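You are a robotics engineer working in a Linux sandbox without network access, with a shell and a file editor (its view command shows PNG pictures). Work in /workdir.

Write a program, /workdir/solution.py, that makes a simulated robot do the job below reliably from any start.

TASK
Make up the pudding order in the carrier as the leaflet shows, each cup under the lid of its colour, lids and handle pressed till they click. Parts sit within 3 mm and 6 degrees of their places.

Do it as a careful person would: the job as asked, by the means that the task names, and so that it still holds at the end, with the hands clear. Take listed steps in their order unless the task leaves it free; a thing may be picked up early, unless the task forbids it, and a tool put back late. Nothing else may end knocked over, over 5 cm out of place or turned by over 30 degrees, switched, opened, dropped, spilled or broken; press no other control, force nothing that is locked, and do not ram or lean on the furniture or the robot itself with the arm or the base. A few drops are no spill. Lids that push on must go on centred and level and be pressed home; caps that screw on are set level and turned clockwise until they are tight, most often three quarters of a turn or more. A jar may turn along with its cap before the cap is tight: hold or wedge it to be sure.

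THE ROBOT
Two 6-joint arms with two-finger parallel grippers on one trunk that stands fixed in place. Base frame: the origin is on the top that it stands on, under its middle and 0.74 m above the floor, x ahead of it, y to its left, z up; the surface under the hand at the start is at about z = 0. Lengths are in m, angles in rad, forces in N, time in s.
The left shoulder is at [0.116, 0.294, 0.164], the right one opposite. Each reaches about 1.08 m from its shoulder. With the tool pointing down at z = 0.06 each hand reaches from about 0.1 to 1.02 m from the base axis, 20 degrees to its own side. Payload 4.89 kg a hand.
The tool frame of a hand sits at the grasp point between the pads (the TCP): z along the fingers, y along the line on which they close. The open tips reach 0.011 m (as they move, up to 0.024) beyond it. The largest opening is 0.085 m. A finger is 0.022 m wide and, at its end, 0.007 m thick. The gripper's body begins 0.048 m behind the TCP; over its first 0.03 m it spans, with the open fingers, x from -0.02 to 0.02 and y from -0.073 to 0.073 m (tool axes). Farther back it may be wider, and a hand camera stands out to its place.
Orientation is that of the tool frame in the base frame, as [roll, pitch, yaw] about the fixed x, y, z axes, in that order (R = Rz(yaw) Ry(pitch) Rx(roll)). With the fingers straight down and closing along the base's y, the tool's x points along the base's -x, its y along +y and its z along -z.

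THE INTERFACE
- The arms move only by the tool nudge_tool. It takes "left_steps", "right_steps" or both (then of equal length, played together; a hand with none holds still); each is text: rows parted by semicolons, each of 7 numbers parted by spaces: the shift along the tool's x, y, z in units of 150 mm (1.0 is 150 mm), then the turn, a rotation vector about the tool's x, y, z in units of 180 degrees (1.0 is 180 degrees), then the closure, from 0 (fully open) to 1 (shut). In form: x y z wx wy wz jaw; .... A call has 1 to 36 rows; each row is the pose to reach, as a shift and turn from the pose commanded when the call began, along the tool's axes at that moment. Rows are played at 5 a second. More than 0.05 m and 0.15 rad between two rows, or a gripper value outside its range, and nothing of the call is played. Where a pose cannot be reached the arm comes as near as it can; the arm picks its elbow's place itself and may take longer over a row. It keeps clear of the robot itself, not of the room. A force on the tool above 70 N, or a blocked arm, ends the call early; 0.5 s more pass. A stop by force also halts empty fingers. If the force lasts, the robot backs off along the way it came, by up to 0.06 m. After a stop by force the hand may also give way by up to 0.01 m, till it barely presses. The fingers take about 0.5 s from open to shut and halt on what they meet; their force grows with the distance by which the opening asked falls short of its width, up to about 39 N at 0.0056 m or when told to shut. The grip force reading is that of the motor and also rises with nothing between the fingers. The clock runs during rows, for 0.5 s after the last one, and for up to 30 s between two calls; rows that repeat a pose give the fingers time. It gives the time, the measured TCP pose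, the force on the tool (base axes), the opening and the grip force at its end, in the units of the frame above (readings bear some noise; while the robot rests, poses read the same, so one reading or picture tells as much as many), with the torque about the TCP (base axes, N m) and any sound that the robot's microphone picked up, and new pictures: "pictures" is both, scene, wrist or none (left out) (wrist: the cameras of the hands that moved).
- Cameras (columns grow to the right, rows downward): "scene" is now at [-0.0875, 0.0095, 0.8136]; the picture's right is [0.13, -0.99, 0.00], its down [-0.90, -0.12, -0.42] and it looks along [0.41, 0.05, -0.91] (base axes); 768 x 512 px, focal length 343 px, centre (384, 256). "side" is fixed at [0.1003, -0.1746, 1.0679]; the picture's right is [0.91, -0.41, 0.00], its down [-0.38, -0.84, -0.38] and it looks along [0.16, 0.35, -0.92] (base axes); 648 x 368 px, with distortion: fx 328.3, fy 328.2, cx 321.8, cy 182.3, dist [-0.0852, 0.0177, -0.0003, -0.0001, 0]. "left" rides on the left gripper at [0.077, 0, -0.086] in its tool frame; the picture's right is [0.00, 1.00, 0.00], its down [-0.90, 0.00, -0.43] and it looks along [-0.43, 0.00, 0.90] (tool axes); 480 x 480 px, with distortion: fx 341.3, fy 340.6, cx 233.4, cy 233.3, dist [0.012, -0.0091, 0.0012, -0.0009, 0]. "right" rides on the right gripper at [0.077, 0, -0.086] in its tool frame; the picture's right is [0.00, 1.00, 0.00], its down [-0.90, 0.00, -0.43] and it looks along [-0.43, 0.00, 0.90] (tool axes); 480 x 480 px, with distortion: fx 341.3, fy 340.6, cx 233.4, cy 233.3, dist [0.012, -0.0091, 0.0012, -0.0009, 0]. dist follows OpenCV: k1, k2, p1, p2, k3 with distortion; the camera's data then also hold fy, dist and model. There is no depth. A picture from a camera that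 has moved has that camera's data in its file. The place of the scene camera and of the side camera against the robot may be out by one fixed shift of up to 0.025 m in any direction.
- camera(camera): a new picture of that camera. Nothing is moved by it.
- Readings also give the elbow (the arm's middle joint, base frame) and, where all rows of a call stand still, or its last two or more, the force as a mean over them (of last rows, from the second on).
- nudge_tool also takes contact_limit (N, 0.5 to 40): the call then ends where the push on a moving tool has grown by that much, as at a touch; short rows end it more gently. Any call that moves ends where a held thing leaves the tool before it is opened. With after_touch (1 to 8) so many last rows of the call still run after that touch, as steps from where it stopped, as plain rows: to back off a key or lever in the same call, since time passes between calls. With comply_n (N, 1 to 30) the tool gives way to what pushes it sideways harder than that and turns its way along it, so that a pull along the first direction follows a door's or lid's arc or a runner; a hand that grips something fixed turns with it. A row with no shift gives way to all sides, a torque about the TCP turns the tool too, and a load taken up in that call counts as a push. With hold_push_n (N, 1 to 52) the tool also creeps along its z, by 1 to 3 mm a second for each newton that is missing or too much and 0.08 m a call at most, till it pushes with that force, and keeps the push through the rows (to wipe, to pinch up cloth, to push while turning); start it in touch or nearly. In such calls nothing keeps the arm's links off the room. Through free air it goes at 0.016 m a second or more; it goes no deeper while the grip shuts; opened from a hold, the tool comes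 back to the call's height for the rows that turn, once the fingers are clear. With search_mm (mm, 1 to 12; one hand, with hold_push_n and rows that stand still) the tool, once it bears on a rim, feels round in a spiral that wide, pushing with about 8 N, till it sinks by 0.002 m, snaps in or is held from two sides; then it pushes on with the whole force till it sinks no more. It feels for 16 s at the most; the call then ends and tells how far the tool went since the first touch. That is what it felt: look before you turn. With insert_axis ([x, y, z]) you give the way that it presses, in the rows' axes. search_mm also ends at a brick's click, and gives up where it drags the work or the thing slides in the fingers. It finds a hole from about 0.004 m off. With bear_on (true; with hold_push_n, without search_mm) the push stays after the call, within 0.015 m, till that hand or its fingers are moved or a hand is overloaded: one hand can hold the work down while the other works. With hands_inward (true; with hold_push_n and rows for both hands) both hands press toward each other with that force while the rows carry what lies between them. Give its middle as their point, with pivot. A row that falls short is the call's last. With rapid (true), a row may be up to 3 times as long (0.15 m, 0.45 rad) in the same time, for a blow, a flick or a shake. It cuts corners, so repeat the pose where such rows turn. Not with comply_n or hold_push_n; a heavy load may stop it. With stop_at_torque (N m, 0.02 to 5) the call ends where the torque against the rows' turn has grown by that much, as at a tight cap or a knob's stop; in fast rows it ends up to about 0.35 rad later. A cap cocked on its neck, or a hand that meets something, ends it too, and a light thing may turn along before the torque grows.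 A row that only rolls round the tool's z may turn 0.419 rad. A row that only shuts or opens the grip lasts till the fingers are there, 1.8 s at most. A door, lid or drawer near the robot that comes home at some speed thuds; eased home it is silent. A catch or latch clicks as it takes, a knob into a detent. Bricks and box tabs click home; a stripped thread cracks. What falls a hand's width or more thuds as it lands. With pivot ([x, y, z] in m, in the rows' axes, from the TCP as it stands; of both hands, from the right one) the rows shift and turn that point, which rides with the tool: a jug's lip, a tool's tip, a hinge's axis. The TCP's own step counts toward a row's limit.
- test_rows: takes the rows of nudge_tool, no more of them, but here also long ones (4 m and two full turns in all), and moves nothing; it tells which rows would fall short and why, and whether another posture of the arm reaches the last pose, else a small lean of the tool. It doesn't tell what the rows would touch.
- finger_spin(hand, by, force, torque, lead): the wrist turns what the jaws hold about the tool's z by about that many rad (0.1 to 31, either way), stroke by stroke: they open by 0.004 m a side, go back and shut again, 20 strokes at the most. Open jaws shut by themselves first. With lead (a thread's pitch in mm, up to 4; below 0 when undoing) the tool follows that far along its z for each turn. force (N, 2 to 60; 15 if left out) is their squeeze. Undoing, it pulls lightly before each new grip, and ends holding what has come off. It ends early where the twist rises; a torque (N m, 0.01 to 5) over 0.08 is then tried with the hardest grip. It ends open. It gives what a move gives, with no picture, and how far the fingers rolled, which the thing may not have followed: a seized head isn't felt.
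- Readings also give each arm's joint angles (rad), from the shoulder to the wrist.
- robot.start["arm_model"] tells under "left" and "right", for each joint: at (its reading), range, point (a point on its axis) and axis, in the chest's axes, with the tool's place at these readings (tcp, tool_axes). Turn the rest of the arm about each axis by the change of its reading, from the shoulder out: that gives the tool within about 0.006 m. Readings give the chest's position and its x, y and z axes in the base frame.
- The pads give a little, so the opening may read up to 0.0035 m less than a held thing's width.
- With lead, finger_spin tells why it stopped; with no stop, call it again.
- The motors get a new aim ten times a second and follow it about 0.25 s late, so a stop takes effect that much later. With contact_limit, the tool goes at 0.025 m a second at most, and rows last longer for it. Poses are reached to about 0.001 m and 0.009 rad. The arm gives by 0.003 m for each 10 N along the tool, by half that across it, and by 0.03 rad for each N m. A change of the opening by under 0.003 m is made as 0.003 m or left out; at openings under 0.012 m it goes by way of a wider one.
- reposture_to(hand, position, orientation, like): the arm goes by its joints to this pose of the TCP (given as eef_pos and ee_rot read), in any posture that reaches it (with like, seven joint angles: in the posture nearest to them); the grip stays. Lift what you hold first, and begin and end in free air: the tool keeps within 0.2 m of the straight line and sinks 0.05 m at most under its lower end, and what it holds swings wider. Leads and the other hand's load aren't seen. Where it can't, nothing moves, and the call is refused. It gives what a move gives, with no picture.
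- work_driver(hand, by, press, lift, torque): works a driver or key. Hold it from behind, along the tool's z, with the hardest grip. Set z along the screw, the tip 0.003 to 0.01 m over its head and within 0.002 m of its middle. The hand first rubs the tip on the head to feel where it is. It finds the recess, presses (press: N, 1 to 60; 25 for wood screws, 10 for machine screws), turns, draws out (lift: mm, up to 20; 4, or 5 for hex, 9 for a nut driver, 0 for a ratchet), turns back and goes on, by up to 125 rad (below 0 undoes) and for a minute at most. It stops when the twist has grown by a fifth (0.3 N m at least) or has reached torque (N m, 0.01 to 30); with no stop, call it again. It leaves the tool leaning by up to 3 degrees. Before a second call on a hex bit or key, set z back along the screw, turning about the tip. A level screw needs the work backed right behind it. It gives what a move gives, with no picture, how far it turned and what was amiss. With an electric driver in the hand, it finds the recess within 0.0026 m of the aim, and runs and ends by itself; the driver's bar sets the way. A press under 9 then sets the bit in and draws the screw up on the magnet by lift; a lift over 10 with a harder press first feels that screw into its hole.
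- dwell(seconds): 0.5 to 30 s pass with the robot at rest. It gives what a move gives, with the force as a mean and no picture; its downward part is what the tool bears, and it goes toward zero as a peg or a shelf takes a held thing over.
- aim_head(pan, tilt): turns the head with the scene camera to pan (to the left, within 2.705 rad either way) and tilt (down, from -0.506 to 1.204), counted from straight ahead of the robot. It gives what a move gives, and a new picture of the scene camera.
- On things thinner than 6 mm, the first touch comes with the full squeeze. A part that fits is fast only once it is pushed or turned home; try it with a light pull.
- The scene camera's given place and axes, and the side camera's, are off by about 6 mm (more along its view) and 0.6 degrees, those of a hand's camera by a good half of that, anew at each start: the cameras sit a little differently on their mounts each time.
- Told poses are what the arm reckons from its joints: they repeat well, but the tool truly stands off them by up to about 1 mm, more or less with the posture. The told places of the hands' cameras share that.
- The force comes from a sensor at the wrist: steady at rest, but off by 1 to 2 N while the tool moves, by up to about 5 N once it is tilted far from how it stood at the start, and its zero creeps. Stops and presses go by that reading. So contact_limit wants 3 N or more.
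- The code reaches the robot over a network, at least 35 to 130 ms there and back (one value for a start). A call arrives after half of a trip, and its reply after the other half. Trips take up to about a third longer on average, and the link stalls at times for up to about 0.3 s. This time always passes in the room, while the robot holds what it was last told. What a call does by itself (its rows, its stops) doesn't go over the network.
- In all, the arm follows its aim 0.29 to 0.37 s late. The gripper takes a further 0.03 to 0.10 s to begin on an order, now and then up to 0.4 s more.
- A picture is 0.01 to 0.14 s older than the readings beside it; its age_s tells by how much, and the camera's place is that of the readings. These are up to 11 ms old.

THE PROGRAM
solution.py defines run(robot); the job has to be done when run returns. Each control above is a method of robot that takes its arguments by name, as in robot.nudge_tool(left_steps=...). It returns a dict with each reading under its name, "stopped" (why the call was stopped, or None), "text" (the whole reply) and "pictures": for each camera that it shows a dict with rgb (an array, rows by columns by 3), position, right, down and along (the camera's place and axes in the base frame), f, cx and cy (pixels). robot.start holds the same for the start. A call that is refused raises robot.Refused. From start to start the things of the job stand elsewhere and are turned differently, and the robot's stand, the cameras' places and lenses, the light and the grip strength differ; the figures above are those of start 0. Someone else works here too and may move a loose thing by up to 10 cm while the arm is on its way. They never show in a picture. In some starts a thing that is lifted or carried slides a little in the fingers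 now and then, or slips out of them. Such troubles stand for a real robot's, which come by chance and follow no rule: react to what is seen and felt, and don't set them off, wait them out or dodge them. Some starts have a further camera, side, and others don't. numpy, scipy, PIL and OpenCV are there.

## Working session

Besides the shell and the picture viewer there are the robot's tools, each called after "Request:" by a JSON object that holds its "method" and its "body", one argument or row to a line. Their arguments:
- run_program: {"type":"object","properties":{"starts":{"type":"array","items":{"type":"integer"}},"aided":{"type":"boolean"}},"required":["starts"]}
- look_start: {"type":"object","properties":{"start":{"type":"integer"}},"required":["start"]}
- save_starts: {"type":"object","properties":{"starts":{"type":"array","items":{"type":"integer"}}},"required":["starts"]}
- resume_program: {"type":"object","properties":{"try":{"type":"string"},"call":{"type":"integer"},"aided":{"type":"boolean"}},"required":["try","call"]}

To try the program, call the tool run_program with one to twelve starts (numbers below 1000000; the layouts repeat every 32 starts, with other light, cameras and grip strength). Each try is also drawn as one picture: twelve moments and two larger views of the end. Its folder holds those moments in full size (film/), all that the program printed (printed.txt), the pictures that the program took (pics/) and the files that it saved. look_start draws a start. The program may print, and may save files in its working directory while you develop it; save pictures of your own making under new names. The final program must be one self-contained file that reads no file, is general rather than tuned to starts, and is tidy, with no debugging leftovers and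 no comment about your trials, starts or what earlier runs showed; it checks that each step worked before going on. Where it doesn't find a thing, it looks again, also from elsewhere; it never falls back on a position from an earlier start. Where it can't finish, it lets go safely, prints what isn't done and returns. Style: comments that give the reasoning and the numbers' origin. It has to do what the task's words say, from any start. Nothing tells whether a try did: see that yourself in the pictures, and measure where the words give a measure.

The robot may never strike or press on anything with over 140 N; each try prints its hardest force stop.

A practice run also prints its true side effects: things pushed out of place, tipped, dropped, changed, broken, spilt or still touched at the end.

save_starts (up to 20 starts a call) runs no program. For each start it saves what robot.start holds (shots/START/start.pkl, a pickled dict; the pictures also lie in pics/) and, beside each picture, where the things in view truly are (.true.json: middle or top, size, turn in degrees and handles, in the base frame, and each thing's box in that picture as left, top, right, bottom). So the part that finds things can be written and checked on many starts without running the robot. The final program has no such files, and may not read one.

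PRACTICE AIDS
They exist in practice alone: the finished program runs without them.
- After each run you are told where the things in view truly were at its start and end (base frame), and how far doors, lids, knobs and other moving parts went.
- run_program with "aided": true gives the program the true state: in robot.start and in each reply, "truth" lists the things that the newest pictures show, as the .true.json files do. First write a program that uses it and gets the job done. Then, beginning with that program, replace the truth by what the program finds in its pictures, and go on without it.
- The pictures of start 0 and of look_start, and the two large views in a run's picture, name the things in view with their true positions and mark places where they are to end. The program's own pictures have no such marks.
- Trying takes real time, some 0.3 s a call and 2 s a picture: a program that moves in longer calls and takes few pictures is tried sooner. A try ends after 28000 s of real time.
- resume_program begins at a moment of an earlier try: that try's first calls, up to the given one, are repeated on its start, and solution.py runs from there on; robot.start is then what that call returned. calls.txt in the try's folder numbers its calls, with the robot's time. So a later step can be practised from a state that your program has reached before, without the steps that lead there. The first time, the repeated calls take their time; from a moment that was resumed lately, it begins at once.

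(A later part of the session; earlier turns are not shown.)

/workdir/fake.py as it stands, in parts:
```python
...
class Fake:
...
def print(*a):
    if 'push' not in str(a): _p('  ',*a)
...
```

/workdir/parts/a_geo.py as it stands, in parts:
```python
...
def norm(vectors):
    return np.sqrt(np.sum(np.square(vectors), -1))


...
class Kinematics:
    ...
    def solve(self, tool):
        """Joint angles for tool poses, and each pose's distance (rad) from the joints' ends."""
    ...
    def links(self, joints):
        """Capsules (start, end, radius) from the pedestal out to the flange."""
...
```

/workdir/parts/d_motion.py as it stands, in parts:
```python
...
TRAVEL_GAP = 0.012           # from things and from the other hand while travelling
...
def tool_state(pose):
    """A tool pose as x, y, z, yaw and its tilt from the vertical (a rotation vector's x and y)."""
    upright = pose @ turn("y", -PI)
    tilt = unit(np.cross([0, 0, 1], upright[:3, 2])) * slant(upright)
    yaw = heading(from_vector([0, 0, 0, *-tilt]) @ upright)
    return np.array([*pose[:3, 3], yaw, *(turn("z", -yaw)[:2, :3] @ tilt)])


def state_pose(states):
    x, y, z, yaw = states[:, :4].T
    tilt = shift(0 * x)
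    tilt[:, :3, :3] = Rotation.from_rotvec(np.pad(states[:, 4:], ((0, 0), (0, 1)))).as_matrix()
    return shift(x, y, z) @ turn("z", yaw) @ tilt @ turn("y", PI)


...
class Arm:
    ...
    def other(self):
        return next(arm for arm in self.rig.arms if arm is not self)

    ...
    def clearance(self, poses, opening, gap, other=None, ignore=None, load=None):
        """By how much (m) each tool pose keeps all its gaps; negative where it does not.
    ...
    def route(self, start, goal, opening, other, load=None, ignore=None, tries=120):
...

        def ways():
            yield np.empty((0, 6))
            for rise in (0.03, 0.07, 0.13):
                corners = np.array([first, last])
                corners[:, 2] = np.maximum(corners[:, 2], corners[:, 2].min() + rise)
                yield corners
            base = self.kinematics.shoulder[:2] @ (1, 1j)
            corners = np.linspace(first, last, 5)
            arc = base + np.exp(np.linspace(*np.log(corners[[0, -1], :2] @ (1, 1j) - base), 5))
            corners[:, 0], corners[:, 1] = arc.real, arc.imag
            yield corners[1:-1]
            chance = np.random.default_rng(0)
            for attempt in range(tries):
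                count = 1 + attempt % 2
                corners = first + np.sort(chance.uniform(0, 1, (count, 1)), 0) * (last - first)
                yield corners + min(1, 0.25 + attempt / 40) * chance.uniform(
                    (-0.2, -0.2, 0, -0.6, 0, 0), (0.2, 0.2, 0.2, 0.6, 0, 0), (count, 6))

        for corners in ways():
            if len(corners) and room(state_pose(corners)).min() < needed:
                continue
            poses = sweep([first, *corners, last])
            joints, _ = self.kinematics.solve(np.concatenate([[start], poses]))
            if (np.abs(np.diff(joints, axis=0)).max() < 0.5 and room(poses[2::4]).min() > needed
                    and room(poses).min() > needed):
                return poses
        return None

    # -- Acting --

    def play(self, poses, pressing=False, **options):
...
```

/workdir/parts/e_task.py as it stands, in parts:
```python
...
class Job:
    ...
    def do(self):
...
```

```bash
cd /workdir && cat parts/e_task.py
```

```text
# ----------------------------------------------------------------------------
# Grasps
# ----------------------------------------------------------------------------

# pose: the tool in the thing's frame; width: what the jaws meet; cost: how much it is disliked.
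Grasp = namedtuple("Grasp", "pose width cost")


def grasp(height, width, depth, lean=0.0, yaw=0.0, slope=None):
    """The pads meet the thing at this height on its axis, depth from their ends. slope is the
    tool's lean against the table; on a low thing it takes the pads' lower corner to clear that."""
    slope = lean if slope is None else slope
    corner = np.clip(0.04 * slope, -0.007, 0.007) if depth < 0.008 else 0
    pose = shift(0, 0, height) @ downward(yaw, lean) @ shift(corner, 0, depth - tip_reach(width))
    return Grasp(pose, width, 3 * abs(slope))


def both_ways(*sizes):
    return [0.0] + [sign * size for size in sizes for sign in (1, -1)]


def from_the_side(heights, width, yaws):
    """Grasps across a lying thing, the best height first."""
    return [found._replace(cost=found.cost / 3 + 20 * abs(height - heights[0]) - 100 * depth)
            for height, yaw, side, slope, depth in itertools.product(
                heights, yaws, (1, -1), both_ways(0.3, 0.6), (0.0075, 0.005))
            for found in [grasp(height, width, depth, side * PI / 2 + slope, yaw, slope)]]


SPOON_FACES, SPOON_EDGES = 0.0135, 0.0176        # the widths of the stack of spoons

# From above, as the parts are put into the carrier: a cup by its rim, a lid by its raised
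# middle, the spoons by their heads, the handle by its bar. The tool leans where it has to.
SEATING_GRASPS = {
    "cup": [grasp(0.058, 0.061, 0.018, lean) for lean in both_ways(0.2, 0.4, 0.6, 0.8, 0.95)],
    "lid": [grasp(0.0125, 0.0525, 0.0045, lean) for lean in both_ways(0.15, 0.3, 0.45, 0.6)],
    "spoons": [grasp(0.079, width, 0.009, lean, yaw) for lean in both_ways(0.2, 0.4, 0.6, 0.8)
               for yaw, width in ((0, SPOON_FACES), (PI / 2, SPOON_EDGES))],
    "handle": [grasp(0.112, 0.016, 0.014), grasp(0.112, 0.016, 0.006)._replace(cost=0.5)],
}
# For a part that lies on its side or upside down, and is to be handed over the right way up.
TURNING_GRASPS = {
    "cup": [grasp(0.018, 0.051, 0.012, PI + slope, slope=slope) for slope in both_ways(0.3)],
    "lid": [grasp(0.003, 0.068, 0.006, PI + slope, slope=slope) for slope in both_ways(0.3)],
    "spoons": from_the_side((0.03, 0.015), 0.019, (0, PI / 2)),
    "handle": from_the_side((0.058, 0.047, 0.069, 0.08), 0.014, (PI / 2,)),
}
# The jaws close this far under the width; 5.6 mm gives the full 39 N. The thin cup gets less.
SQUEEZE = {"cup": 0.004, "lid": 0.007, "spoons": 0.006, "handle": 0.012}
ENTRY, RELEASE = 0.017, 0.012    # how much wider than the thing the jaws open, to take and to leave it
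CARRY_HEIGHT = 0.09              # clear of the lids in the carrier
NEAR = 0.032                     # from here the tips, or a carried part, are about to enter
CLICK_FORCE = 50                 # push fits need 45 N at most
GENTLE_FORCE = 12                # enough to slide down a chamfer
ATTEMPTS = 8


def raised(poses, height):
    return shift(0, 0, height) @ poses


def backed(poses, height):
    """Tool poses drawn back along their fingers until they are so much higher, or, if they
    are far from vertical, by twice that."""
    return poses @ shift(0, 0, height / np.minimum(poses[..., 2, 2], -0.5))


def entry(width):
    return min(width + ENTRY, FULL_OPENING)


def carry_lift(pose):
    """How far a part is lifted from this pose to travel."""
    return max(CARRY_HEIGHT - pose[2, 3], 0.06)


# ----------------------------------------------------------------------------
# Planning who does what, and how
# ----------------------------------------------------------------------------

class Planner:
    def __init__(self, rig, world):
        self.rig, self.world = rig, world

    @staticmethod
    def rests(arm):
        """High poses for an idle arm. Swung inward, its shoulder frees the table beside its base."""
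        return [arm.stance(*stance) for stance in (
            (-0.8, 0.42, 0.42), (-1.45, 0.42, 0.42), (-0.3, 0.36, 0.5), (0.0, 0.3, 0.58),
            (0.35, 0.26, 0.68), (0.7, 0.22, 0.7), (1.1, 0.16, 0.72))]

    def make_room(self, arm, stops, opening, part=None):
        """Moves the other arm, if need be, to a rest that lets arm visit the stops, each a
        (hover pose, working pose, load on the way there). Returns whether there is one."""
        idle = arm.other
        poses = np.array([pose for stop in stops for pose in stop[:2]])
        stay = [idle.aim] if idle.aim[2, 3] > 0.35 or idle.load else []
        rests = [rest for rest in stay + ([] if idle.load else self.rests(idle))
                 if arm.clearance(poses, opening, CLOSE_GAP, (rest, idle.width), part).min() > -0.001]
        for tries, rest in itertools.product((0, 40), rests):
            starts = [arm.aim] + [stop[0] for stop in stops]
            if any(arm.route(start, hover, opening, (rest, idle.width), load, part if load else None, tries) is None
                   for start, (hover, _, load) in zip(starts, stops)):
                continue
            if rest is idle.aim:
                return True
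            if idle.route(idle.aim, rest, idle.width, arm.as_obstacle, tries=tries) is not None:
                idle.travel(rest)
                return True
        return False

    def go(self, arm, goal):
        """Takes an empty hand to a pose in free air if it can; returns whether it did."""
        if not self.make_room(arm, [(goal, goal, None)], max(arm.width, arm.opening)):
            return False
        arm.travel(goal)
        return True

    @staticmethod
    def rate(arm, part, poses, hovers, width, opening, other=None):
        """How good working poses are, each reached from its hover pose; -inf if not at all."""
        room = np.minimum.reduce([
            arm.clearance(stop, jaws, gap, other, part) for stop, jaws, gap in (
                (poses, width, CLOSE_GAP), (poses, opening, CLOSE_GAP),
                ((2 * poses + hovers) / 3, opening, CLOSE_GAP), (hovers, opening, TRAVEL_GAP))])
        roll = arm.kinematics.solve(poses)[0][:, 5]
        far = np.maximum(norm(poses[:, :2, 3] - arm.kinematics.shoulder[:2]) - 0.55, 0)
        rating = np.minimum(room, 0.02) / 0.02 - 0.08 * np.abs(roll) - far - 3 * np.abs(poses[:, 2, 1])
        return np.where(room > 0, rating, -np.inf)

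    def takings(self, part, grasps):
        """The ways to take a part where it is, as (rating, arm, grasp), best first."""
        options = []
        for arm, choice in itertools.product(self.rig.arms, grasps):
            held = part.spins @ choice.pose
            held = held[(part.pose @ held)[:, 2, 2] < -0.55]
            if len(held):
                poses = part.pose @ held
                rating = self.rate(arm, part, poses, backed(poses, carry_lift(part.pose)),
                                   choice.width, entry(choice.width)) - choice.cost
                options += [(rating[i], arm, choice._replace(pose=held[i]))
                            for i in np.argsort(-rating)[:7:3] if rating[i] > -np.inf]
        return sorted(options, key=lambda option: -option[0])

    def seating(self, arm, part, choice):
        """The best way to seat a part held like this: its rating, the part's turn about its own
        axis, and the stop for make_room."""
        seat = self.world.seat_of(part)
        poses = seat @ part.spins @ choice.pose
        hovers = raised(poses, carry_lift(seat))
        rating = self.rate(arm, part, poses, hovers, choice.width, choice.width + RELEASE)
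        # With the camera over the carrier's middle, most of the carrier shows beside the load.
        rating += 0.6 * poses[:, :2, 0] @ unit(self.world.carrier.pose[:2, 3] - seat[:2, 3])
        best = rating.argmax()
        return rating[best], part.spins[best], (hovers[best], poses[best], (part.kind, inverse(choice.pose)))

    def parking(self, arm, part, choice, rests):
        """Stops that put a part held like this down on a free spot, the best first."""
        spots = shift(*(grid.ravel() for grid in np.meshgrid(np.arange(0.16, 0.5, 0.04), np.arange(-0.4, 0.41, 0.04))))
        places = spots[:, :3, 3]
        free = np.minimum.reduce([thing.distance(places) for thing in self.world.known() if thing is not part]
                                 + [norm(places[:, :2] - each.kinematics.shoulder[:2]) - 0.2 for each in self.rig.arms])
        liking = np.where(free > 0.045, 5 * np.minimum(free, 0.1) - norm(places - part.place), -np.inf)
        best = [index for index in np.argsort(-liking)[:24:2] if liking[index] > -np.inf]
        stops = []
        for rest in rests if best else []:
            centred = shift(*-apply(rest, part.middle[None])[0, :2]) @ rest
            poses = (spots[best][:, None] @ turn("z", np.arange(12) * PI / 6) @ centred @ choice.pose).reshape(-1, 4, 4)
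            hovers = raised(poses, CARRY_HEIGHT)
            rating = self.rate(arm, part, poses, hovers, choice.width, choice.width + RELEASE) + np.repeat(liking[best], 12)
            stops += [(hovers[i], poses[i], (part.kind, inverse(choice.pose)))
                      for i in np.argsort(-rating)[:9:3] if rating[i] > -np.inf]
        return stops

    @staticmethod
    def taking_stop(part, choice):
        pose = part.pose @ choice.pose
        return backed(pose, carry_lift(part.pose)), pose, None

    def direct(self, part):
        """One arm takes the part and seats it. Clears the way and returns (arm, grasp), or None."""
        options = []
        for rating, arm, choice in self.takings(part, SEATING_GRASPS[part.kind])[:40]:
            seat_rating, _, stop = self.seating(arm, part, choice)
            if seat_rating > -np.inf:
                options.append((rating + seat_rating, arm, choice, stop))
        for _, arm, choice, stop in sorted(options, key=lambda option: -option[0]):
            if self.make_room(arm, [self.taking_stop(part, choice), stop], entry(choice.width), part):
                return arm, choice
        return None

    def relay(self, part):
        """One arm only moves the part to a better spot. Clears the way and returns (arm, grasp), or None."""
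        for _, arm, choice in self.takings(part, SEATING_GRASPS[part.kind] + TURNING_GRASPS[part.kind])[:20]:
            for stop in self.parking(arm, part, choice, RESTS[part.kind])[:2]:
                if self.make_room(arm, [self.taking_stop(part, choice), stop], entry(choice.width), part):
                    return arm, choice
        return None

    def receiving(self, taker, part, pose, giving):
        """The taker's best grasp on a part that the giver holds at this pose, or None."""
        options = []
        for choice in SEATING_GRASPS[part.kind]:
            if choice.cost <= 0.5:
                held = part.spins @ choice.pose
                rating = self.rate(taker, part, pose @ held, pose @ held @ shift(0, 0, -0.07),
                                   choice.width, entry(choice.width), giving)
                rating += 3 * np.abs((pose @ held)[:, 2, 1]) - choice.cost       # in the air, any roll will do
                options.append((rating.max(), choice._replace(pose=held[rating.argmax()])))
        rating, choice = max(options, key=lambda option: option[0])
        return choice if rating > -np.inf else None

    def hand_over(self, part):
        """One hand takes the part as it lies and turns it in the air, so that the other can take
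        its top. Clears the way and returns (giver, grasp, giver's pose at the meeting), or None."""
        x, y, z, yaw = (grid.ravel() for grid in np.meshgrid(
            (0.2, 0.28, 0.36), np.arange(-0.25, 0.26, 0.1), (0.11, 0.16, 0.22), np.arange(12) * PI / 6))
        # Low down, over the bare table, a fall would do the least harm.
        below = np.stack([x, y, 0 * x], -1)
        bare = np.minimum.reduce([thing.distance(below) for thing in self.world.known() if thing is not part])
        liking = 6 * np.minimum(bare, 0.12) - 6 * z
        for _, giver, choice in self.takings(part, TURNING_GRASPS[part.kind])[:30]:
            taker = giver.other
            if self.seating(taker, part, SEATING_GRASPS[part.kind][0])[0] == -np.inf:
                continue
            # A round part is held on edge between two level hands; a long one is held upright.
            turned = downward(0, PI / 2) @ inverse(choice.pose) if part.round else np.eye(4)
            meetings = shift(x, y, z) @ turn("z", yaw) @ turned
            givings = meetings @ choice.pose
            room = np.minimum(*(giver.clearance(poses, choice.width + RELEASE, TRAVEL_GAP, ignore=part)
                                for poses in (givings, givings @ shift(0, 0, -0.06))))
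            rating = np.where(room > 0, 40 * np.minimum(room, 0.02) + liking, -np.inf)
            for index in np.argsort(-rating)[:min(60, np.sum(room > 0))]:
                giving = givings[index]
                if self.receiving(taker, part, meetings[index], (giving, choice.width + RELEASE)) is None:
                    continue
                stops = [self.taking_stop(part, choice), (giving, giving, (part.kind, inverse(choice.pose)))]
                if self.make_room(giver, stops, entry(choice.width), part):
                    return giver, choice, giving
        return None


# ----------------------------------------------------------------------------
# The job
# ----------------------------------------------------------------------------

class Job:
    def __init__(self, robot):
        self.world = World()
        self.rig = Rig(robot, self.world)
        self.eyes = Eyes(self.rig, self.world)
        self.plan = Planner(self.rig, self.world)

    # -- Looking --

    def survey(self, rounds=1):
        """Looks over the table, from more and more places, until everything is found. The first
        round does not swing the arms, since it is not yet known what stands under them."""
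        views = []
        for done, swing in enumerate((None, 0.65, -0.1, -0.7, 1.0), 1):
            for arm, (out, lean) in itertools.product(self.rig.arms, ((0.38, 0.7), (0.45, 0.1))):
                arm.opening = FULL_OPENING
                if self.plan.go(arm, arm.stance(arm.joints[0] if swing is None else swing, out, 0.42, lean)):
                    views.append(self.eyes.snap(arm.hand))
            self.eyes.search(views)
            if done >= rounds and len(self.world.known()) == len(self.world.things):
                break
        return views

    def look_round(self, point, count, arms):
        """Close pictures of a point, from sides that differ as much as the arms allow."""
        yaw, lean = (grid.ravel() for grid in np.meshgrid(np.arange(12) * PI / 6, (0.15, 0.6)))
        poses = shift(*point) @ downward(yaw, lean) @ shift(*-(CAMERA_PLACE + 0.3 * CLEAR_SIGHT))
        sights = np.linspace(point, apply(poses, CAMERA_PLACE[None])[:, 0], 10)[1:-2]
        options = []
        for arm in arms:
            arm.opening = FULL_OPENING
            joints, _ = arm.kinematics.solve(poses)
            in_the_way = arm.kinematics.links(joints)[:6] + arm.other.kinematics.links(arm.other.joints)[:2] + HEAD_POST
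            free = np.minimum.reduce([segment_distance(sights, start, end).min(0) - radius
                                      for start, end, radius in in_the_way])
            usable = np.flatnonzero((arm.clearance(poses, FULL_OPENING, TRAVEL_GAP) > 0) & (free > 0))
            liking = 10 * np.minimum(free, 0.05) - 0.1 * np.abs(joints[:, 5]) - norm(point - arm.kinematics.shoulder)
            options += [(liking[index], arm, poses[index]) for index in usable]
        views, used = [], []
        while options and len(views) < count:
            unlike = [min([np.linalg.norm(pose[:3, :3] - old[:3, :3]) for old in used], default=0) for *_, pose in options]
            _, arm, pose = options.pop(np.argmax(np.add(unlike, [option[0] for option in options])))
            if self.plan.go(arm, pose):
                views.append(self.eyes.snap(arm.hand))
                used.append(pose)
        return views

    def find(self, thing):
        """Looks for a thing round the spot where it last was, and failing that everywhere."""
        if thing.last_place is not None:
            self.eyes.examine(thing, self.look_round(thing.last_place * [1, 1, 0] + [0, 0, 0.03], 3, self.rig.arms))
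        if thing.pose is None:
            thing.last_place = self.eyes.glimpse(thing, self.survey())
            if thing.last_place is not None:
                self.eyes.examine(thing, self.look_round(thing.last_place, 3, self.rig.arms))
        if thing.pose is None:
            raise Setback(f"the {thing.name} was not found")

    # -- Taking and leaving --

    def take(self, arm, part, choice, away, other=None):
        """Grips a part. away(pose, distance) is the way back from the gripping pose."""
        arm.opening = entry(choice.width)
        planned = part.place
        hover = away(part.pose @ choice.pose, 0.07 if other else carry_lift(part.pose))
        arm.travel(hover)
        try:
            for _ in range(2):
                self.eyes.watch(arm, part)
                if part.pose is None or norm(part.place - planned) > 0.02:
                    raise Setback(f"the {part.name} is not where it was")
                pose = part.pose @ choice.pose
                if arm.clearance(pose[None], arm.opening, 0, other, part)[0] < 0:
                    raise Setback(f"there is no room for the fingers at the {part.name}")
                arm.straight(away(pose, NEAR))
            if arm.feel_to(pose, 4):
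                raise Setback(f"the fingers met something on the way to the {part.name}")
            arm.jaws(choice.width - SQUEEZE[part.kind])
            if part.kind == "spoons" and choice.width < 0.018:
                # The stack looks much the same from all sides; the jaws tell which they have met.
                if abs(arm.width - choice.width) > (SPOON_EDGES - SPOON_FACES) / 2:
                    choice = Grasp(turn("z", PI / 2) @ choice.pose, SPOON_FACES + SPOON_EDGES - choice.width, 0)
                    arm.jaws(choice.width - SQUEEZE[part.kind])
            if not arm.holding or abs(arm.width - choice.width) > 0.004:
                arm.jaws(entry(max(arm.width, choice.width)))
                raise Setback(f"the {part.name} was not gripped properly")
        except Setback:
            arm.straight(hover)
            raise
        return choice

    def lift(self, arm, part, choice):
        height = carry_lift(part.pose)
        choice = self.take(arm, part, choice, backed)
        arm.hold(part, inverse(choice.pose))
        arm.straight(backed(arm.aim, height))
        self.eyes.watch(arm)

    def let_go(self, arm):
        width = arm.width
        arm.release()
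        arm.jaws(width + RELEASE)

    def park(self, arm):
        """Puts what the hand holds down on a free spot of the table."""
        part = arm.load
        self.eyes.watch(arm)
        choice = Grasp(inverse(part.grip), arm.width, 0)
        for stop in self.plan.parking(arm, part, choice, RESTS[part.kind]):
            if self.plan.make_room(arm, [stop], arm.width, part):
                hover, pose, _ = stop
                arm.travel(hover)
                try:
                    arm.feel_to(raised(pose, -0.003), 3)
                    self.let_go(arm)
                finally:
                    arm.straight(hover)
                self.eyes.watch(arm, part)
                return
        raise Setback(f"there is no spot to put the {part.name} down")

    def pass_across(self, giver, part, giving):
        """Hands a held part to the other hand."""
        taker = giver.other
        giver.travel(giving)
        self.eyes.watch(giver)
        other = (giver.pose, giver.width + RELEASE)
        choice = self.plan.receiving(taker, part, part.pose, other)
        if choice is None:
            raise Setback(f"the {part.name} cannot be handed over as it is held")
        choice = self.take(taker, part, choice, lambda pose, distance: pose @ shift(0, 0, -distance), other)
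        self.let_go(giver)
        taker.hold(part, inverse(choice.pose))
        giver.straight(giver.aim @ shift(0, 0, -0.06))
        self.eyes.watch(giver, part)
        self.eyes.watch(taker)

    def pick(self, part):
        """Gets a part into a hand that can seat it, and returns that arm."""
        for _ in range(2):
            if plan := self.plan.direct(part):
                self.lift(plan[0], part, plan[1])
                return plan[0]
            if slant(part.pose) > 0.8 and (plan := self.plan.hand_over(part)):
                self.lift(plan[0], part, plan[1])
                self.pass_across(plan[0], part, plan[2])
                return plan[0].other
            if not (plan := self.plan.relay(part)):
                break
            self.lift(plan[0], part, plan[1])
            self.park(plan[0])
            if part.pose is None:
                break
        raise Setback(f"no way was found to take the {part.name} to its place")

    # -- Seating --

    def bring(self, arm, part):
        """Carries a held part to just over its seat; returns the tool poses for hovering and seated."""
        carrier = self.world.carrier
        for _ in range(3):
            rating, spin, stop = self.plan.seating(arm, part, Grasp(inverse(part.grip), arm.width, 0))
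            if rating == -np.inf or not self.plan.make_room(arm, [stop], arm.width, part):
                raise Setback(f"the {part.name} cannot be seated as it is held")
            hover, planned, _ = stop
            arm.travel(hover)
            for _ in range(2):
                self.eyes.watch(arm, carrier)
                if carrier.pose is None:
                    arm.straight(hover)
                    raise Setback("the carrier is not where it was")
                pose = self.world.seat_of(part) @ spin @ inverse(part.grip)
                change = to_vector(inverse(planned) @ pose)
                if norm(change[:3]) > 0.015 or norm(change[3:]) > 0.12:
                    arm.straight(hover)
                    break
                arm.straight(raised(pose, 0.014 if part.kind == "lid" else NEAR + 0.004))
            else:
                return hover, pose
        raise Setback(f"the {part.name} could not be lined up with its place")

    def push(self, arm, home, limit):
        """Lowers the tool by feel toward the pose home, until it clicks or bears limit newtons.
        Short of home it pushes only gently. Returns how far above home it ended."""
        free = arm.force[2]
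        self.rig.heard.clear()
        for _ in range(40):
            above, bearing = arm.pose[2, 3] - home[2, 3], arm.force[2] - free
            if self.clicked() or above < -0.008 or bearing > (limit if above < 0.005 else GENTLE_FORCE):
                break
            if bearing < 2 and above > 0.005:
                arm.feel_to(raised(home, 0.001), 4)
            # The arm gives 3 mm to 10 N, so each step adds 6 N at most.
            arm.play([raised(arm.aim, -0.002)] * 3, pressing=True)
        arm.play([raised(arm.aim, arm.pose[2, 3] - arm.aim[2, 3])] * 2)
        print("   push", round(above, 4), round(bearing, 1), self.rig.heard)
        return above

    def clicked(self):
        return any("snap" in sound or "click" in sound for sound in self.rig.heard)

    def seat(self, arm, part):
        clicks = part.kind in ("lid", "handle")
        for _ in range(3):
            hover, pose = self.bring(arm, part)
            try:
                above = self.push(arm, pose, CLICK_FORCE if clicks else 3)
                if self.clicked() or above < 0.003:
                    self.let_go(arm)
                    break
            finally:
                arm.straight(raised(arm.aim, hover[2, 3] - arm.aim[2, 3]))
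        else:
            raise Setback(f"the {part.name} does not go in")
        part.pose = self.world.seat_of(part)
        part.seated = True
        self.eyes.watch(arm, self.world.carrier, part)
        if not part.seated:
            raise Setback(f"the {part.name} does not sit in its place")

    def place(self, part):
        for _ in range(ATTEMPTS):
            try:
                for arm in self.rig.arms:
                    if arm.load:
                        self.park(arm)
                for thing in (self.world.carrier, part):
                    if thing.pose is None:
                        self.find(thing)
                self.seat(self.pick(part), part)
                return
            except Setback as setback:
                print("SETBACK", setback)
        raise Setback(f"the {part.name} could not be put in its place")

    def do(self):
        views = self.survey(2)
        for arm in self.rig.arms:
            views += self.look_round(self.world.carrier.place, 4, [arm])
        self.eyes.calibrate(views)
        for part in self.world.parts:
            self.place(part)
        for arm in self.rig.arms:
            any(self.plan.go(arm, rest) for rest in self.plan.rests(arm))


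def run(robot):
    Job(robot).do()
```

```bash
cd /workdir && cat stub.py stub_eyes.py devfoot.py aided.sh fall.sh; cat fake.py; cat lg.py g.py m.py
```

```text
NAMES={'cup carrier':'carrier','mango pudding cup':'yellow cup','matcha pudding cup':'green cup','berry pudding cup':'pink cup','cocoa pudding cup':'brown cup','spoon pack':'spoons','carrier handle':'handle','order leaflet':'leaflet','handle holder':'holder',**{c+' pudding lid':c+' lid' for c in ('yellow','green','pink','brown')}}
def true_pose(t):
    T=shift(*t['centre'])@turn('z',np.radians(t['yaw']))
    if t['name']=='carrier handle' and t['tilt']>60: T=T@turn('x',np.radians(t['tilt']))
    return T@shift(0,0,-t['size'][2]/2)
class Eyes:
    def __init__(s,rig,world): s.rig=rig;s.world=world;s.by={t.name:t for t in world.things};s.seen={}
    def snap(s,camera):
        r=s.rig.call('camera',camera=camera);return [t for t in r['truth'] if t['name'] in NAMES]
    def update(s,ts):
        for t in ts:
            th=s.by[NAMES[t['name']]];T=true_pose(t);c=np.array(t['centre'])
            arm=[a for a in s.rig.arms if a.load is th]
            if arm:
                d=c-th.place;dt=t['tilt']-np.degrees(slant(th.pose))
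                if norm(d)>.002 or abs(dt)>2: print('      held',th.name,'off',np.round(arm[0].pose[:3,:3].T@d*1000,1),'tilt',t['tilt'],round(dt),'w',arm[0].width,'<<<<< SLID')
                if norm(d)>.002: th.pose=shift(*d)@th.pose;th.grip=inverse(arm[0].pose)@th.pose
            elif th.seated:
                d=to_vector(inverse(s.world.seat_of(th))@T)[:3]
                if norm(d)>.003 or t['tilt']>3: print('      BADSEAT',th.name,np.round(d*1000,1),t['tilt'])
            else:
                if th.pose is not None and norm(th.place-c)>.004: print('      MOVED',th.name,th.place,c,'tilt',t['tilt'],'time',s.rig.reply['time'])
                if th.pose is None and th.last_place is not None:
                    print('      FOUND',th.name,'from',th.last_place,'at',c,'tilt',t['tilt'])
                    if t['tilt']>3 and not(th.kind=='handle' and abs(t['tilt']-92)<3 and c[2]<.014): raise SystemError('odd pose')
                if th.round and th.pose is not None: T=shift(*T[:3,3])@turn('z',heading(th.pose))
                th.pose=T
        s.world.follow_carrier()
    def search(s,views): [s.update(v) for v in views]
    def calibrate(s,views): pass
    def examine(s,thing,views): s.search(views)
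    def glimpse(s,thing,views): return None
    def watch(s,arm,*things):
        v=s.snap(arm.hand);s.update(v)
        for th in things:
            if th.name not in [NAMES[t['name']] for t in v] and not s.rig.robot.start.get('fake'): print('      UNSEEN',th.name); th.grip is None and not th.seated and th.lose()

import pickle as _pk, traceback as _tb
np.set_printoptions(precision=4,suppress=True,linewidth=200)
class _Proxy:
    def __init__(s,robot): s.r=robot;s.start=robot.start;s.Refused=robot.Refused;s.log=[];s.job=None;s.n=0;s.rec('start',{},robot.start)
    def rec(s,name,kw,r):
        e={k:v for k,v in r.items() if k not in('pictures','text')}
        e['call']=(s.n,name,{k:v for k,v in kw.items() if not k.endswith('_steps')})
        e['pictures']={c:{**p,'rgb':None} for c,p in r.get('pictures',{}).items()}
        if e['pictures'] and s.job: e['belief']={t.name:(t.pose,t.grip,t.seated) for t in s.job.world.things}; e['loads']={a.hand:a.load and a.load.name for a in s.job.rig.arms}
        s.log.append(e)
        if (r.get('heard') and r['heard']!='snap') or (r.get('stopped') and 'as was asked' not in r['stopped']) or any('out of reach' in k for k in r): print('   [call',s.n,'t',r.get('time'),'heard',r.get('heard'),'|',r.get('stopped'),[v for k,v in r.items() if 'out of reach' in k],']')
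    def __getattr__(s,name):
        f=getattr(s.r,name)
        def g(**kw):
            r=f(**kw); s.n+=1; s.rec(name,kw,r); return r
        return g
_init=Job.__init__
def _init2(self,robot):
    _init(self,robot); robot.job=self
Job.__init__=_init2
_run=run
def run(robot):
    p=_Proxy(robot)
    try: _run(p)
    except Exception: print(_tb.format_exc())
    finally: _pk.dump(p.log,open('log.pkl','wb')); _out.close()

_out=open('notes.txt','w');_print=print
def print(*a):
    _print(*a,file=_out)
    if any(w in str(a) for w in('SETBACK','Traceback','NOT','Not done')): _print(*a)
cd /workdir; cat parts/a_geo.py parts/b_things.py parts/d_motion.py stub.py stub_eyes.py parts/e_task.py devfoot.py > solution.py; python3 -c "import solution"
cd /workdir; export OMP_NUM_THREADS=1; (timeout 570 python3 fake.py $(seq 0 15) > /tmp/f1.txt 2>&1 &  timeout 570 python3 fake.py $(seq 16 31) > /tmp/f2.txt 2>&1; wait); cat /tmp/f1.txt /tmp/f2.txt | awk '/START/{s=$2;next} /cpu/{if($2>20)print s,$0;next} {print s,$0}' | uniq
# kinematic stand-in for the robot: checks planning without the simulator
import glob,pickle,json,sys,time,numpy as np
src=''.join(open(f).read() for f in ('parts/a_geo.py','parts/b_things.py','parts/d_motion.py','stub.py','stub_eyes.py','parts/e_task.py'))
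exec(src.replace('        return np.minimum.reduce(gaps)','        self.gaps=np.array(gaps)\n        return np.minimum.reduce(gaps)'))
np.set_printoptions(precision=2,suppress=True,linewidth=200)
LAY=json.load(open('layouts.json'))
class Fake:
    class Refused(Exception): pass
    def __init__(s,n):
        s.start=pickle.load(open(f'shots/{n}/start.pkl','rb'));s.start['fake']=1;s.st=dict(s.start);s.n=n;s.rows=0;s.first=True
        s.k={h:Kinematics(s.start,h) for h in HANDS}
    def camera(s,camera):
        t=LAY[str(s.n)] if s.first else [];s.first=False
        return dict(truth=t)
    def nudge_tool(s,**k):
        for h in HANDS:
            if h+'_steps' in k:
                R=np.array([[float(x) for x in r.split()] for r in k[h+'_steps'].split(';')]);assert len(R)<=36;s.rows+=len(R)+5
                T=shift(*s.st[h+'_eef_pos']);T[:3,:3]=Rotation.from_euler('xyz',s.st[h+'_ee_rot']).as_matrix();P=T
                for r in R:
                    N=T@from_vector(np.r_[r[:3]*.15,r[3:6]*PI]);v=to_vector(inverse(P)@N);assert norm(v[:3])<.05 and norm(v[3:])<.15,v;P=N
                s.st[h+'_eef_pos']=P[:3,3];s.st[h+'_ee_rot']=Rotation.from_matrix(P[:3,:3]).as_euler('xyz')
                s.st[h+'_joint angles']=np.insert(s.k[h].solve(P)[0],2,0)
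                o=.085*(1-R[-1,6]);old=s.st.get(h+'o',1)
                if abs(o-old)>1e-4: s.st[h+'_gripper_width']=o+(SQUEEZE[s.part.kind] if o<old and len(R)==3 and abs(R[:,:6]).max()<1e-4 else 0)
                s.st[h+'o']=o
        return dict(s.st)
_p=print
def print(*a):
    if 'push' not in str(a): _p('  ',*a)
def push(self,arm,home,limit): arm.straight(home);return 0
Job.push=push
_place=Job.place
def place(self,part):
    self.rig.robot.part=part;t=time.time()
    if part.pose is not None: _place(self,part)
    if time.time()-t>8: _p('   SLOW',part.name,round(time.time()-t))
Job.place=place
_lift=Job.lift
def lift(self,arm,part,choice):
    st=tool_state(part.pose@choice.pose)
    if norm(st[4:])>.35: _p('   LEAN',part.name,arm.hand,st)
    _lift(self,arm,part,choice)
Job.lift=lift
_park=Job.park
def park(self,arm): _p('   PARK',arm.load.name);_park(self,arm)
Job.park=park
if __name__=='__main__':
  for n in map(int,sys.argv[1:]):
    t=time.time();f=Fake(n);_p('START',n);j=Job(f);ATTEMPTS=1
    try:j.do()
    except Setback as e:_p('FAIL',e)
    _p('  cpu',round(time.time()-t,1),'sim',f.rows/5)
import pickle,sys,numpy as np
exec(open('parts/a_geo.py').read());exec(open('parts/b_things.py').read());exec(open('parts/d_motion.py').read());exec(open('stub.py').read())
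np.set_printoptions(precision=3,suppress=True,linewidth=220)
def load(r): return pickle.load(open(f'runs/{r}/log.pkl','rb'))
def pose(e,h):
    T=shift(*e[h+'_eef_pos']);T[:3,:3]=Rotation.from_euler('xyz',e[h+'_ee_rot']).as_matrix();return T
if __name__=='__main__':
    L=load(sys.argv[1])
    for e in L[int(sys.argv[2]):int(sys.argv[3])+1]:
        if 'left_eef_pos' in e:
            print(e['call'][0],e['call'][1][:6],'t%.0f'%e['time'],*[f"{h[0]} {tool_state(pose(e,h))} w{e[h+'_gripper_width']*1000:.0f}"+(f" q{np.delete(e[h+'_joint angles'],2)}" if len(sys.argv)>4 and sys.argv[4]==h[0] else '') for h in HANDS],(e.get('stopped') or '')[:0])
def pictures(r):
    """log entries with pictures: (call, cam, picture dict with rgb file, entry, last reading)"""
    import glob,os
    L=load(r);files=sorted(glob.glob(f'runs/{r}/pics/*.png'),key=lambda f:int(os.path.basename(f).split('_')[0]));out=[];last=None
    for e in L:
        if 'left_eef_pos' in e: last=e
        for c,p in e['pictures'].items():
            f=next(f for f in files if f.endswith('_'+c+'.png'));files.remove(f)
            out.append((e['call'][0],c,dict(p,file=f),e,last))
    return out
import json,cv2,numpy as np
def load(f):
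    d=json.load(open(f+'.json')); d['rgb']=cv2.imread(f+'.png')[:,:,::-1].copy()
    for k in('position','right','down','along'): d[k]=np.array(d[k])
    return d
def proj(d,P):
    Q=(P-d['position'])@np.array([d['right'],d['down'],d['along']]).T
    x=Q[...,0]/Q[...,2];y=Q[...,1]/Q[...,2]
    k1,k2,p1,p2,k3=d.get('dist',[0]*5);r=x*x+y*y;s=1+r*(k1+r*(k2+r*k3))
    return np.stack([d['cx']+d['f']*(x*s+2*p1*x*y+p2*(r+2*x*x)),d['cy']+d.get('fy',d['f'])*(y*s+p1*(r+2*y*y)+2*p2*x*y)],-1)
def ortho(d,o,ex,ey,half,res=.00025,grid=.01,gain=1.4):
    a=np.arange(-half,half+res/2,res);X,Y=np.meshgrid(a,-a)
    uv=proj(d,np.array(o)+X[...,None]*np.array(ex)+Y[...,None]*np.array(ey)).astype(np.float32)
    im=cv2.remap(d['rgb'][:,:,::-1].copy(),uv[...,0],uv[...,1],cv2.INTER_CUBIC)
    im=(255*(im/255.)**(1/gain)).astype(np.uint8)
    o=im.copy();n=len(a)//2;k=int(round(grid/res))
    for i in range(n%k,len(a),k):
        c=(0,0,255) if i==n else (255,255,0)
        o[i,:]=c;o[:,i]=c
    return cv2.addWeighted(im,.75,o,.25,0)
def ax(yaw):
    y=np.radians(yaw);return [np.cos(y),np.sin(y),0],[-np.sin(y),np.cos(y),0]
import sys,cv2,numpy as np,os
def mont(files,out,cols=3,scale=1.,gain=1.):
    ims=[]
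    for f in files:
        im=cv2.imread(f) if isinstance(f,str) else f
        im=cv2.resize(im,None,fx=scale,fy=scale,interpolation=cv2.INTER_CUBIC if scale>1 else cv2.INTER_AREA)
        if gain!=1: im=np.clip(255*(im/255.)**(1/gain),0,255).astype(np.uint8)
        if isinstance(f,str): cv2.putText(im,os.path.basename(f)[:-4],(4,16),0,.5,(0,0,255),1)
        ims.append(im)
    H=max(i.shape[0] for i in ims);W=max(i.shape[1] for i in ims)
    rows=(len(ims)+cols-1)//cols
    o=np.zeros((rows*H,cols*W,3),np.uint8)
    for k,i in enumerate(ims): o[k//cols*H:k//cols*H+i.shape[0],k%cols*W:k%cols*W+i.shape[1]]=i
    cv2.imwrite(out,o)
if __name__=='__main__':
    mont(sys.argv[4:],'/workdir/v/m.png',int(sys.argv[1]),float(sys.argv[2]),float(sys.argv[3]))
```

```bash
cd /workdir && time sh fall.sh 2>&1 | tail -70
```

```text
0    LEAN spoons left [ 0.2   0.49  0.09 -0.26 -0.    0.4 ]
0    SETBACK the left arm has no clear way
0 FAIL the handle could not be put in its place
1    LEAN spoons left [ 0.19  0.41  0.09  0.12 -0.    0.6 ]
5    SLOW handle 23
5   cpu 29.1 sim 492.8
9    LEAN handle right [ 0.3  -0.46  0.03 -1.75 -0.    0.37]
14    SLOW handle 10
15    LEAN yellow cup right [ 0.2   0.44  0.06 -0.44 -0.    0.4 ]
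real	2m47.286s
user	4m52.612s
sys	0m0.252s
```

```bash
cd /workdir && cat > t5.py <<'E'
import sys,traceback
sys.argv=['x']
exec(open('fake.py').read().split("if __name__")[0])
_tr=Arm.travel
def tr(self,goal):
    try:_tr(self,goal)
    except Setback:
        traceback.print_stack(limit=4)
        load=(self.load.kind,self.load.grip) if self.load else None
        print(self.hand,tool_state(self.aim),tool_state(goal),'other',tool_state(self.other.aim))
        print(self.clearance(np.array([self.aim,goal]),max(self.width,self.opening),TRAVEL_GAP,self.other.as_obstacle,None,load)*1000, self.gaps.argmin(0))
        print(self.kinematics.solve(np.array([self.aim,goal])))
        raise
Arm.travel=tr
ATTEMPTS=1
j=Job(Fake(0))
try:j.do()
except Setback as e:print(e)
E
python3 t5.py 2>&1 | tail -30
```

```text
  File "<string>", line 1026, in pick
  File "<string>", line 1011, in pass_across
  File "<string>", line 946, in take
  File "/workdir/t5.py", line 8, in tr
    traceback.print_stack(limit=4)
   LEAN spoons left [ 0.2   0.49  0.09 -0.26 -0.    0.4 ]
   left [ 0.24  0.82  0.42  1.45  0.   -0.  ] [ 0.2   0.25  0.35  0.   -0.    0.  ] other [ 0.2   0.23  0.22  1.57  0.   -1.57]
   [51.5  36.95] [31  0]
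   (array([[-1.45, -0.15,  1.52,  1.37,  1.57,  0.  ],
       [ 0.23, -0.77,  2.02,  1.24,  1.57,  0.23]]), array([1.25, 0.5 ]))
   SETBACK the left arm has no clear way
   the handle could not be put in its place
```

```bash
cd /workdir && python3 - <<'E'
s=open('parts/d_motion.py').read()
old=s[s.index("        def ways():"):s.index("        for corners in ways():")]
new='''        base = self.kinematics.shoulder[:2] @ (1, 1j)

        def on_arc(shares):
            """States on the way that swings round the arm's base."""
            corners = first + np.outer(shares, last - first)
            near, far = (state[:2] @ (1, 1j) - base for state in (first, last))
            arc = base + near * (far / near) ** np.asarray(shares)
            corners[:, 0], corners[:, 1] = arc.real, arc.imag
            return corners

        def ways():
            yield np.empty((0, 6))
            for shares, rise in itertools.product(((0, 1), (0, 0.33, 0.67, 1)), (0.03, 0.07, 0.13)):
                corners = on_arc(shares)
                corners[:, 2] = np.maximum(corners[:, 2], corners[:, 2].min() + rise)
                yield corners
            chance = np.random.default_rng(0)
            for attempt in range(tries):
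                count = 1 + attempt % 3
                spread = min(1, 0.25 + attempt / 40)
                yield on_arc(np.sort(chance.uniform(0, 1, count))) + spread * chance.uniform(
                    (-0.2, -0.2, 0, -0.6, 0, 0), (0.2, 0.2, 0.2, 0.6, 0, 0), (count, 6))

'''
s=s.replace(old,new)
open('parts/d_motion.py','w').write(s)
E
python3 t5.py 2>&1 | tail -30
```

```text
  File "<string>", line 1031, in pick
  File "<string>", line 1016, in pass_across
  File "<string>", line 951, in take
  File "/workdir/t5.py", line 8, in tr
    traceback.print_stack(limit=4)
   LEAN spoons left [ 0.2   0.49  0.09 -0.26 -0.    0.4 ]
   left [ 0.24  0.82  0.42  1.45  0.   -0.  ] [ 0.2   0.25  0.35  0.   -0.    0.  ] other [ 0.2   0.23  0.22  1.57  0.   -1.57]
   [51.5  36.95] [31  0]
   (array([[-1.45, -0.15,  1.52,  1.37,  1.57,  0.  ],
       [ 0.23, -0.77,  2.02,  1.24,  1.57,  0.23]]), array([1.25, 0.5 ]))
   SETBACK the left arm has no clear way
   the handle could not be put in its place
```

```bash
cd /workdir && cat >> t5.py <<'E'
E
python3 - <<'E'
s=open('/workdir/t5.py').read()
s=s.replace("        raise\n","""        a=tool_state(self.aim);b=tool_state(goal);base=self.kinematics.shoulder[:2]@(1,1j);sh=np.linspace(0,1,12);c=a+np.outer(sh,b-a);n,f=(q[:2]@(1,1j)-base for q in(a,b));arc=base+n*(f/n)**sh;c[:,0]=arc.real;c[:,1]=arc.imag
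        print(self.clearance(state_pose(c),self.opening,TRAVEL_GAP,self.other.as_obstacle)*1000,self.gaps.argmin(0),len(self.gaps))
        print(self.other.joints,self.other.kinematics.links(self.other.joints)[3:])
        raise
""")
open('/workdir/t5.py','w').write(s)
E
python3 t5.py 2>&1 | tail -8
```

```text
   left [ 0.24  0.82  0.42  1.45  0.   -0.  ] [ 0.2   0.25  0.35  0.   -0.    0.  ] other [ 0.2   0.23  0.22  1.57  0.   -1.57]
   [51.5  36.95] [31  0]
   (array([[-1.45, -0.15,  1.52,  1.37,  1.57,  0.  ],
       [ 0.23, -0.77,  2.02,  1.24,  1.57,  0.23]]), array([1.25, 0.5 ]))
   [ 51.5   29.66   9.71  -6.67 -17.14 -19.44 -13.21  -0.46  16.19  34.74  43.16  36.95] [31 31 31 31 31 31 31 31 31 31 31  0] 34
   [0.93 0.71 2.08 4.36 0.93 0.  ] [(array([-0.05, -0.34,  0.16]), array([ 0.12, -0.12,  0.49]), 0.05), (array([ 0.2 , -0.18,  0.49]), array([ 0.11, -0.11,  0.49]), 0.058), (array([ 0.22, -0.19,  0.49]), array([ 0.3 , -0.09,  0.12]), 0.04), (array([ 0.32, -0.1 ,  0.12]), array([ 0.2 , -0.01,  0.12]), 0.042), (array([ 0.2 , -0.01,  0.11]), array([ 0.2 , -0.01,  0.22]), 0.042), (array([ 0.2 , -0.03,  0.22]), array([0.2 , 0.07, 0.22]), 0.042)]
   SETBACK the left arm has no clear way
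   the handle could not be put in its place
```

```bash
cd /workdir && python3 - <<'E'
s=open('parts/e_task.py').read()
old="""            rating = np.where(room > 0, 40 * np.minimum(room, 0.02) + liking, -np.inf)
"""
new="""            # The root of the taker's upper arm has to swing past the part.
            room = np.minimum(room, norm(below[:, :2] - taker.kinematics.shoulder[:2]) - 0.28)
            rating = np.where(room > 0, 40 * np.minimum(room, 0.02) + liking, -np.inf)
"""
assert old in s
s=s.replace(old,new)
open('parts/e_task.py','w').write(s)
E
python3 fake.py 0 5 2>&1 | tail -8; sh aided.sh
```

```text
START 0
   LEAN spoons left [ 0.2   0.49  0.09 -0.26 -0.    0.4 ]
  cpu 7.9 sim 483.0
START 5
   SLOW handle 28
  cpu 35.0 sim 492.8
```

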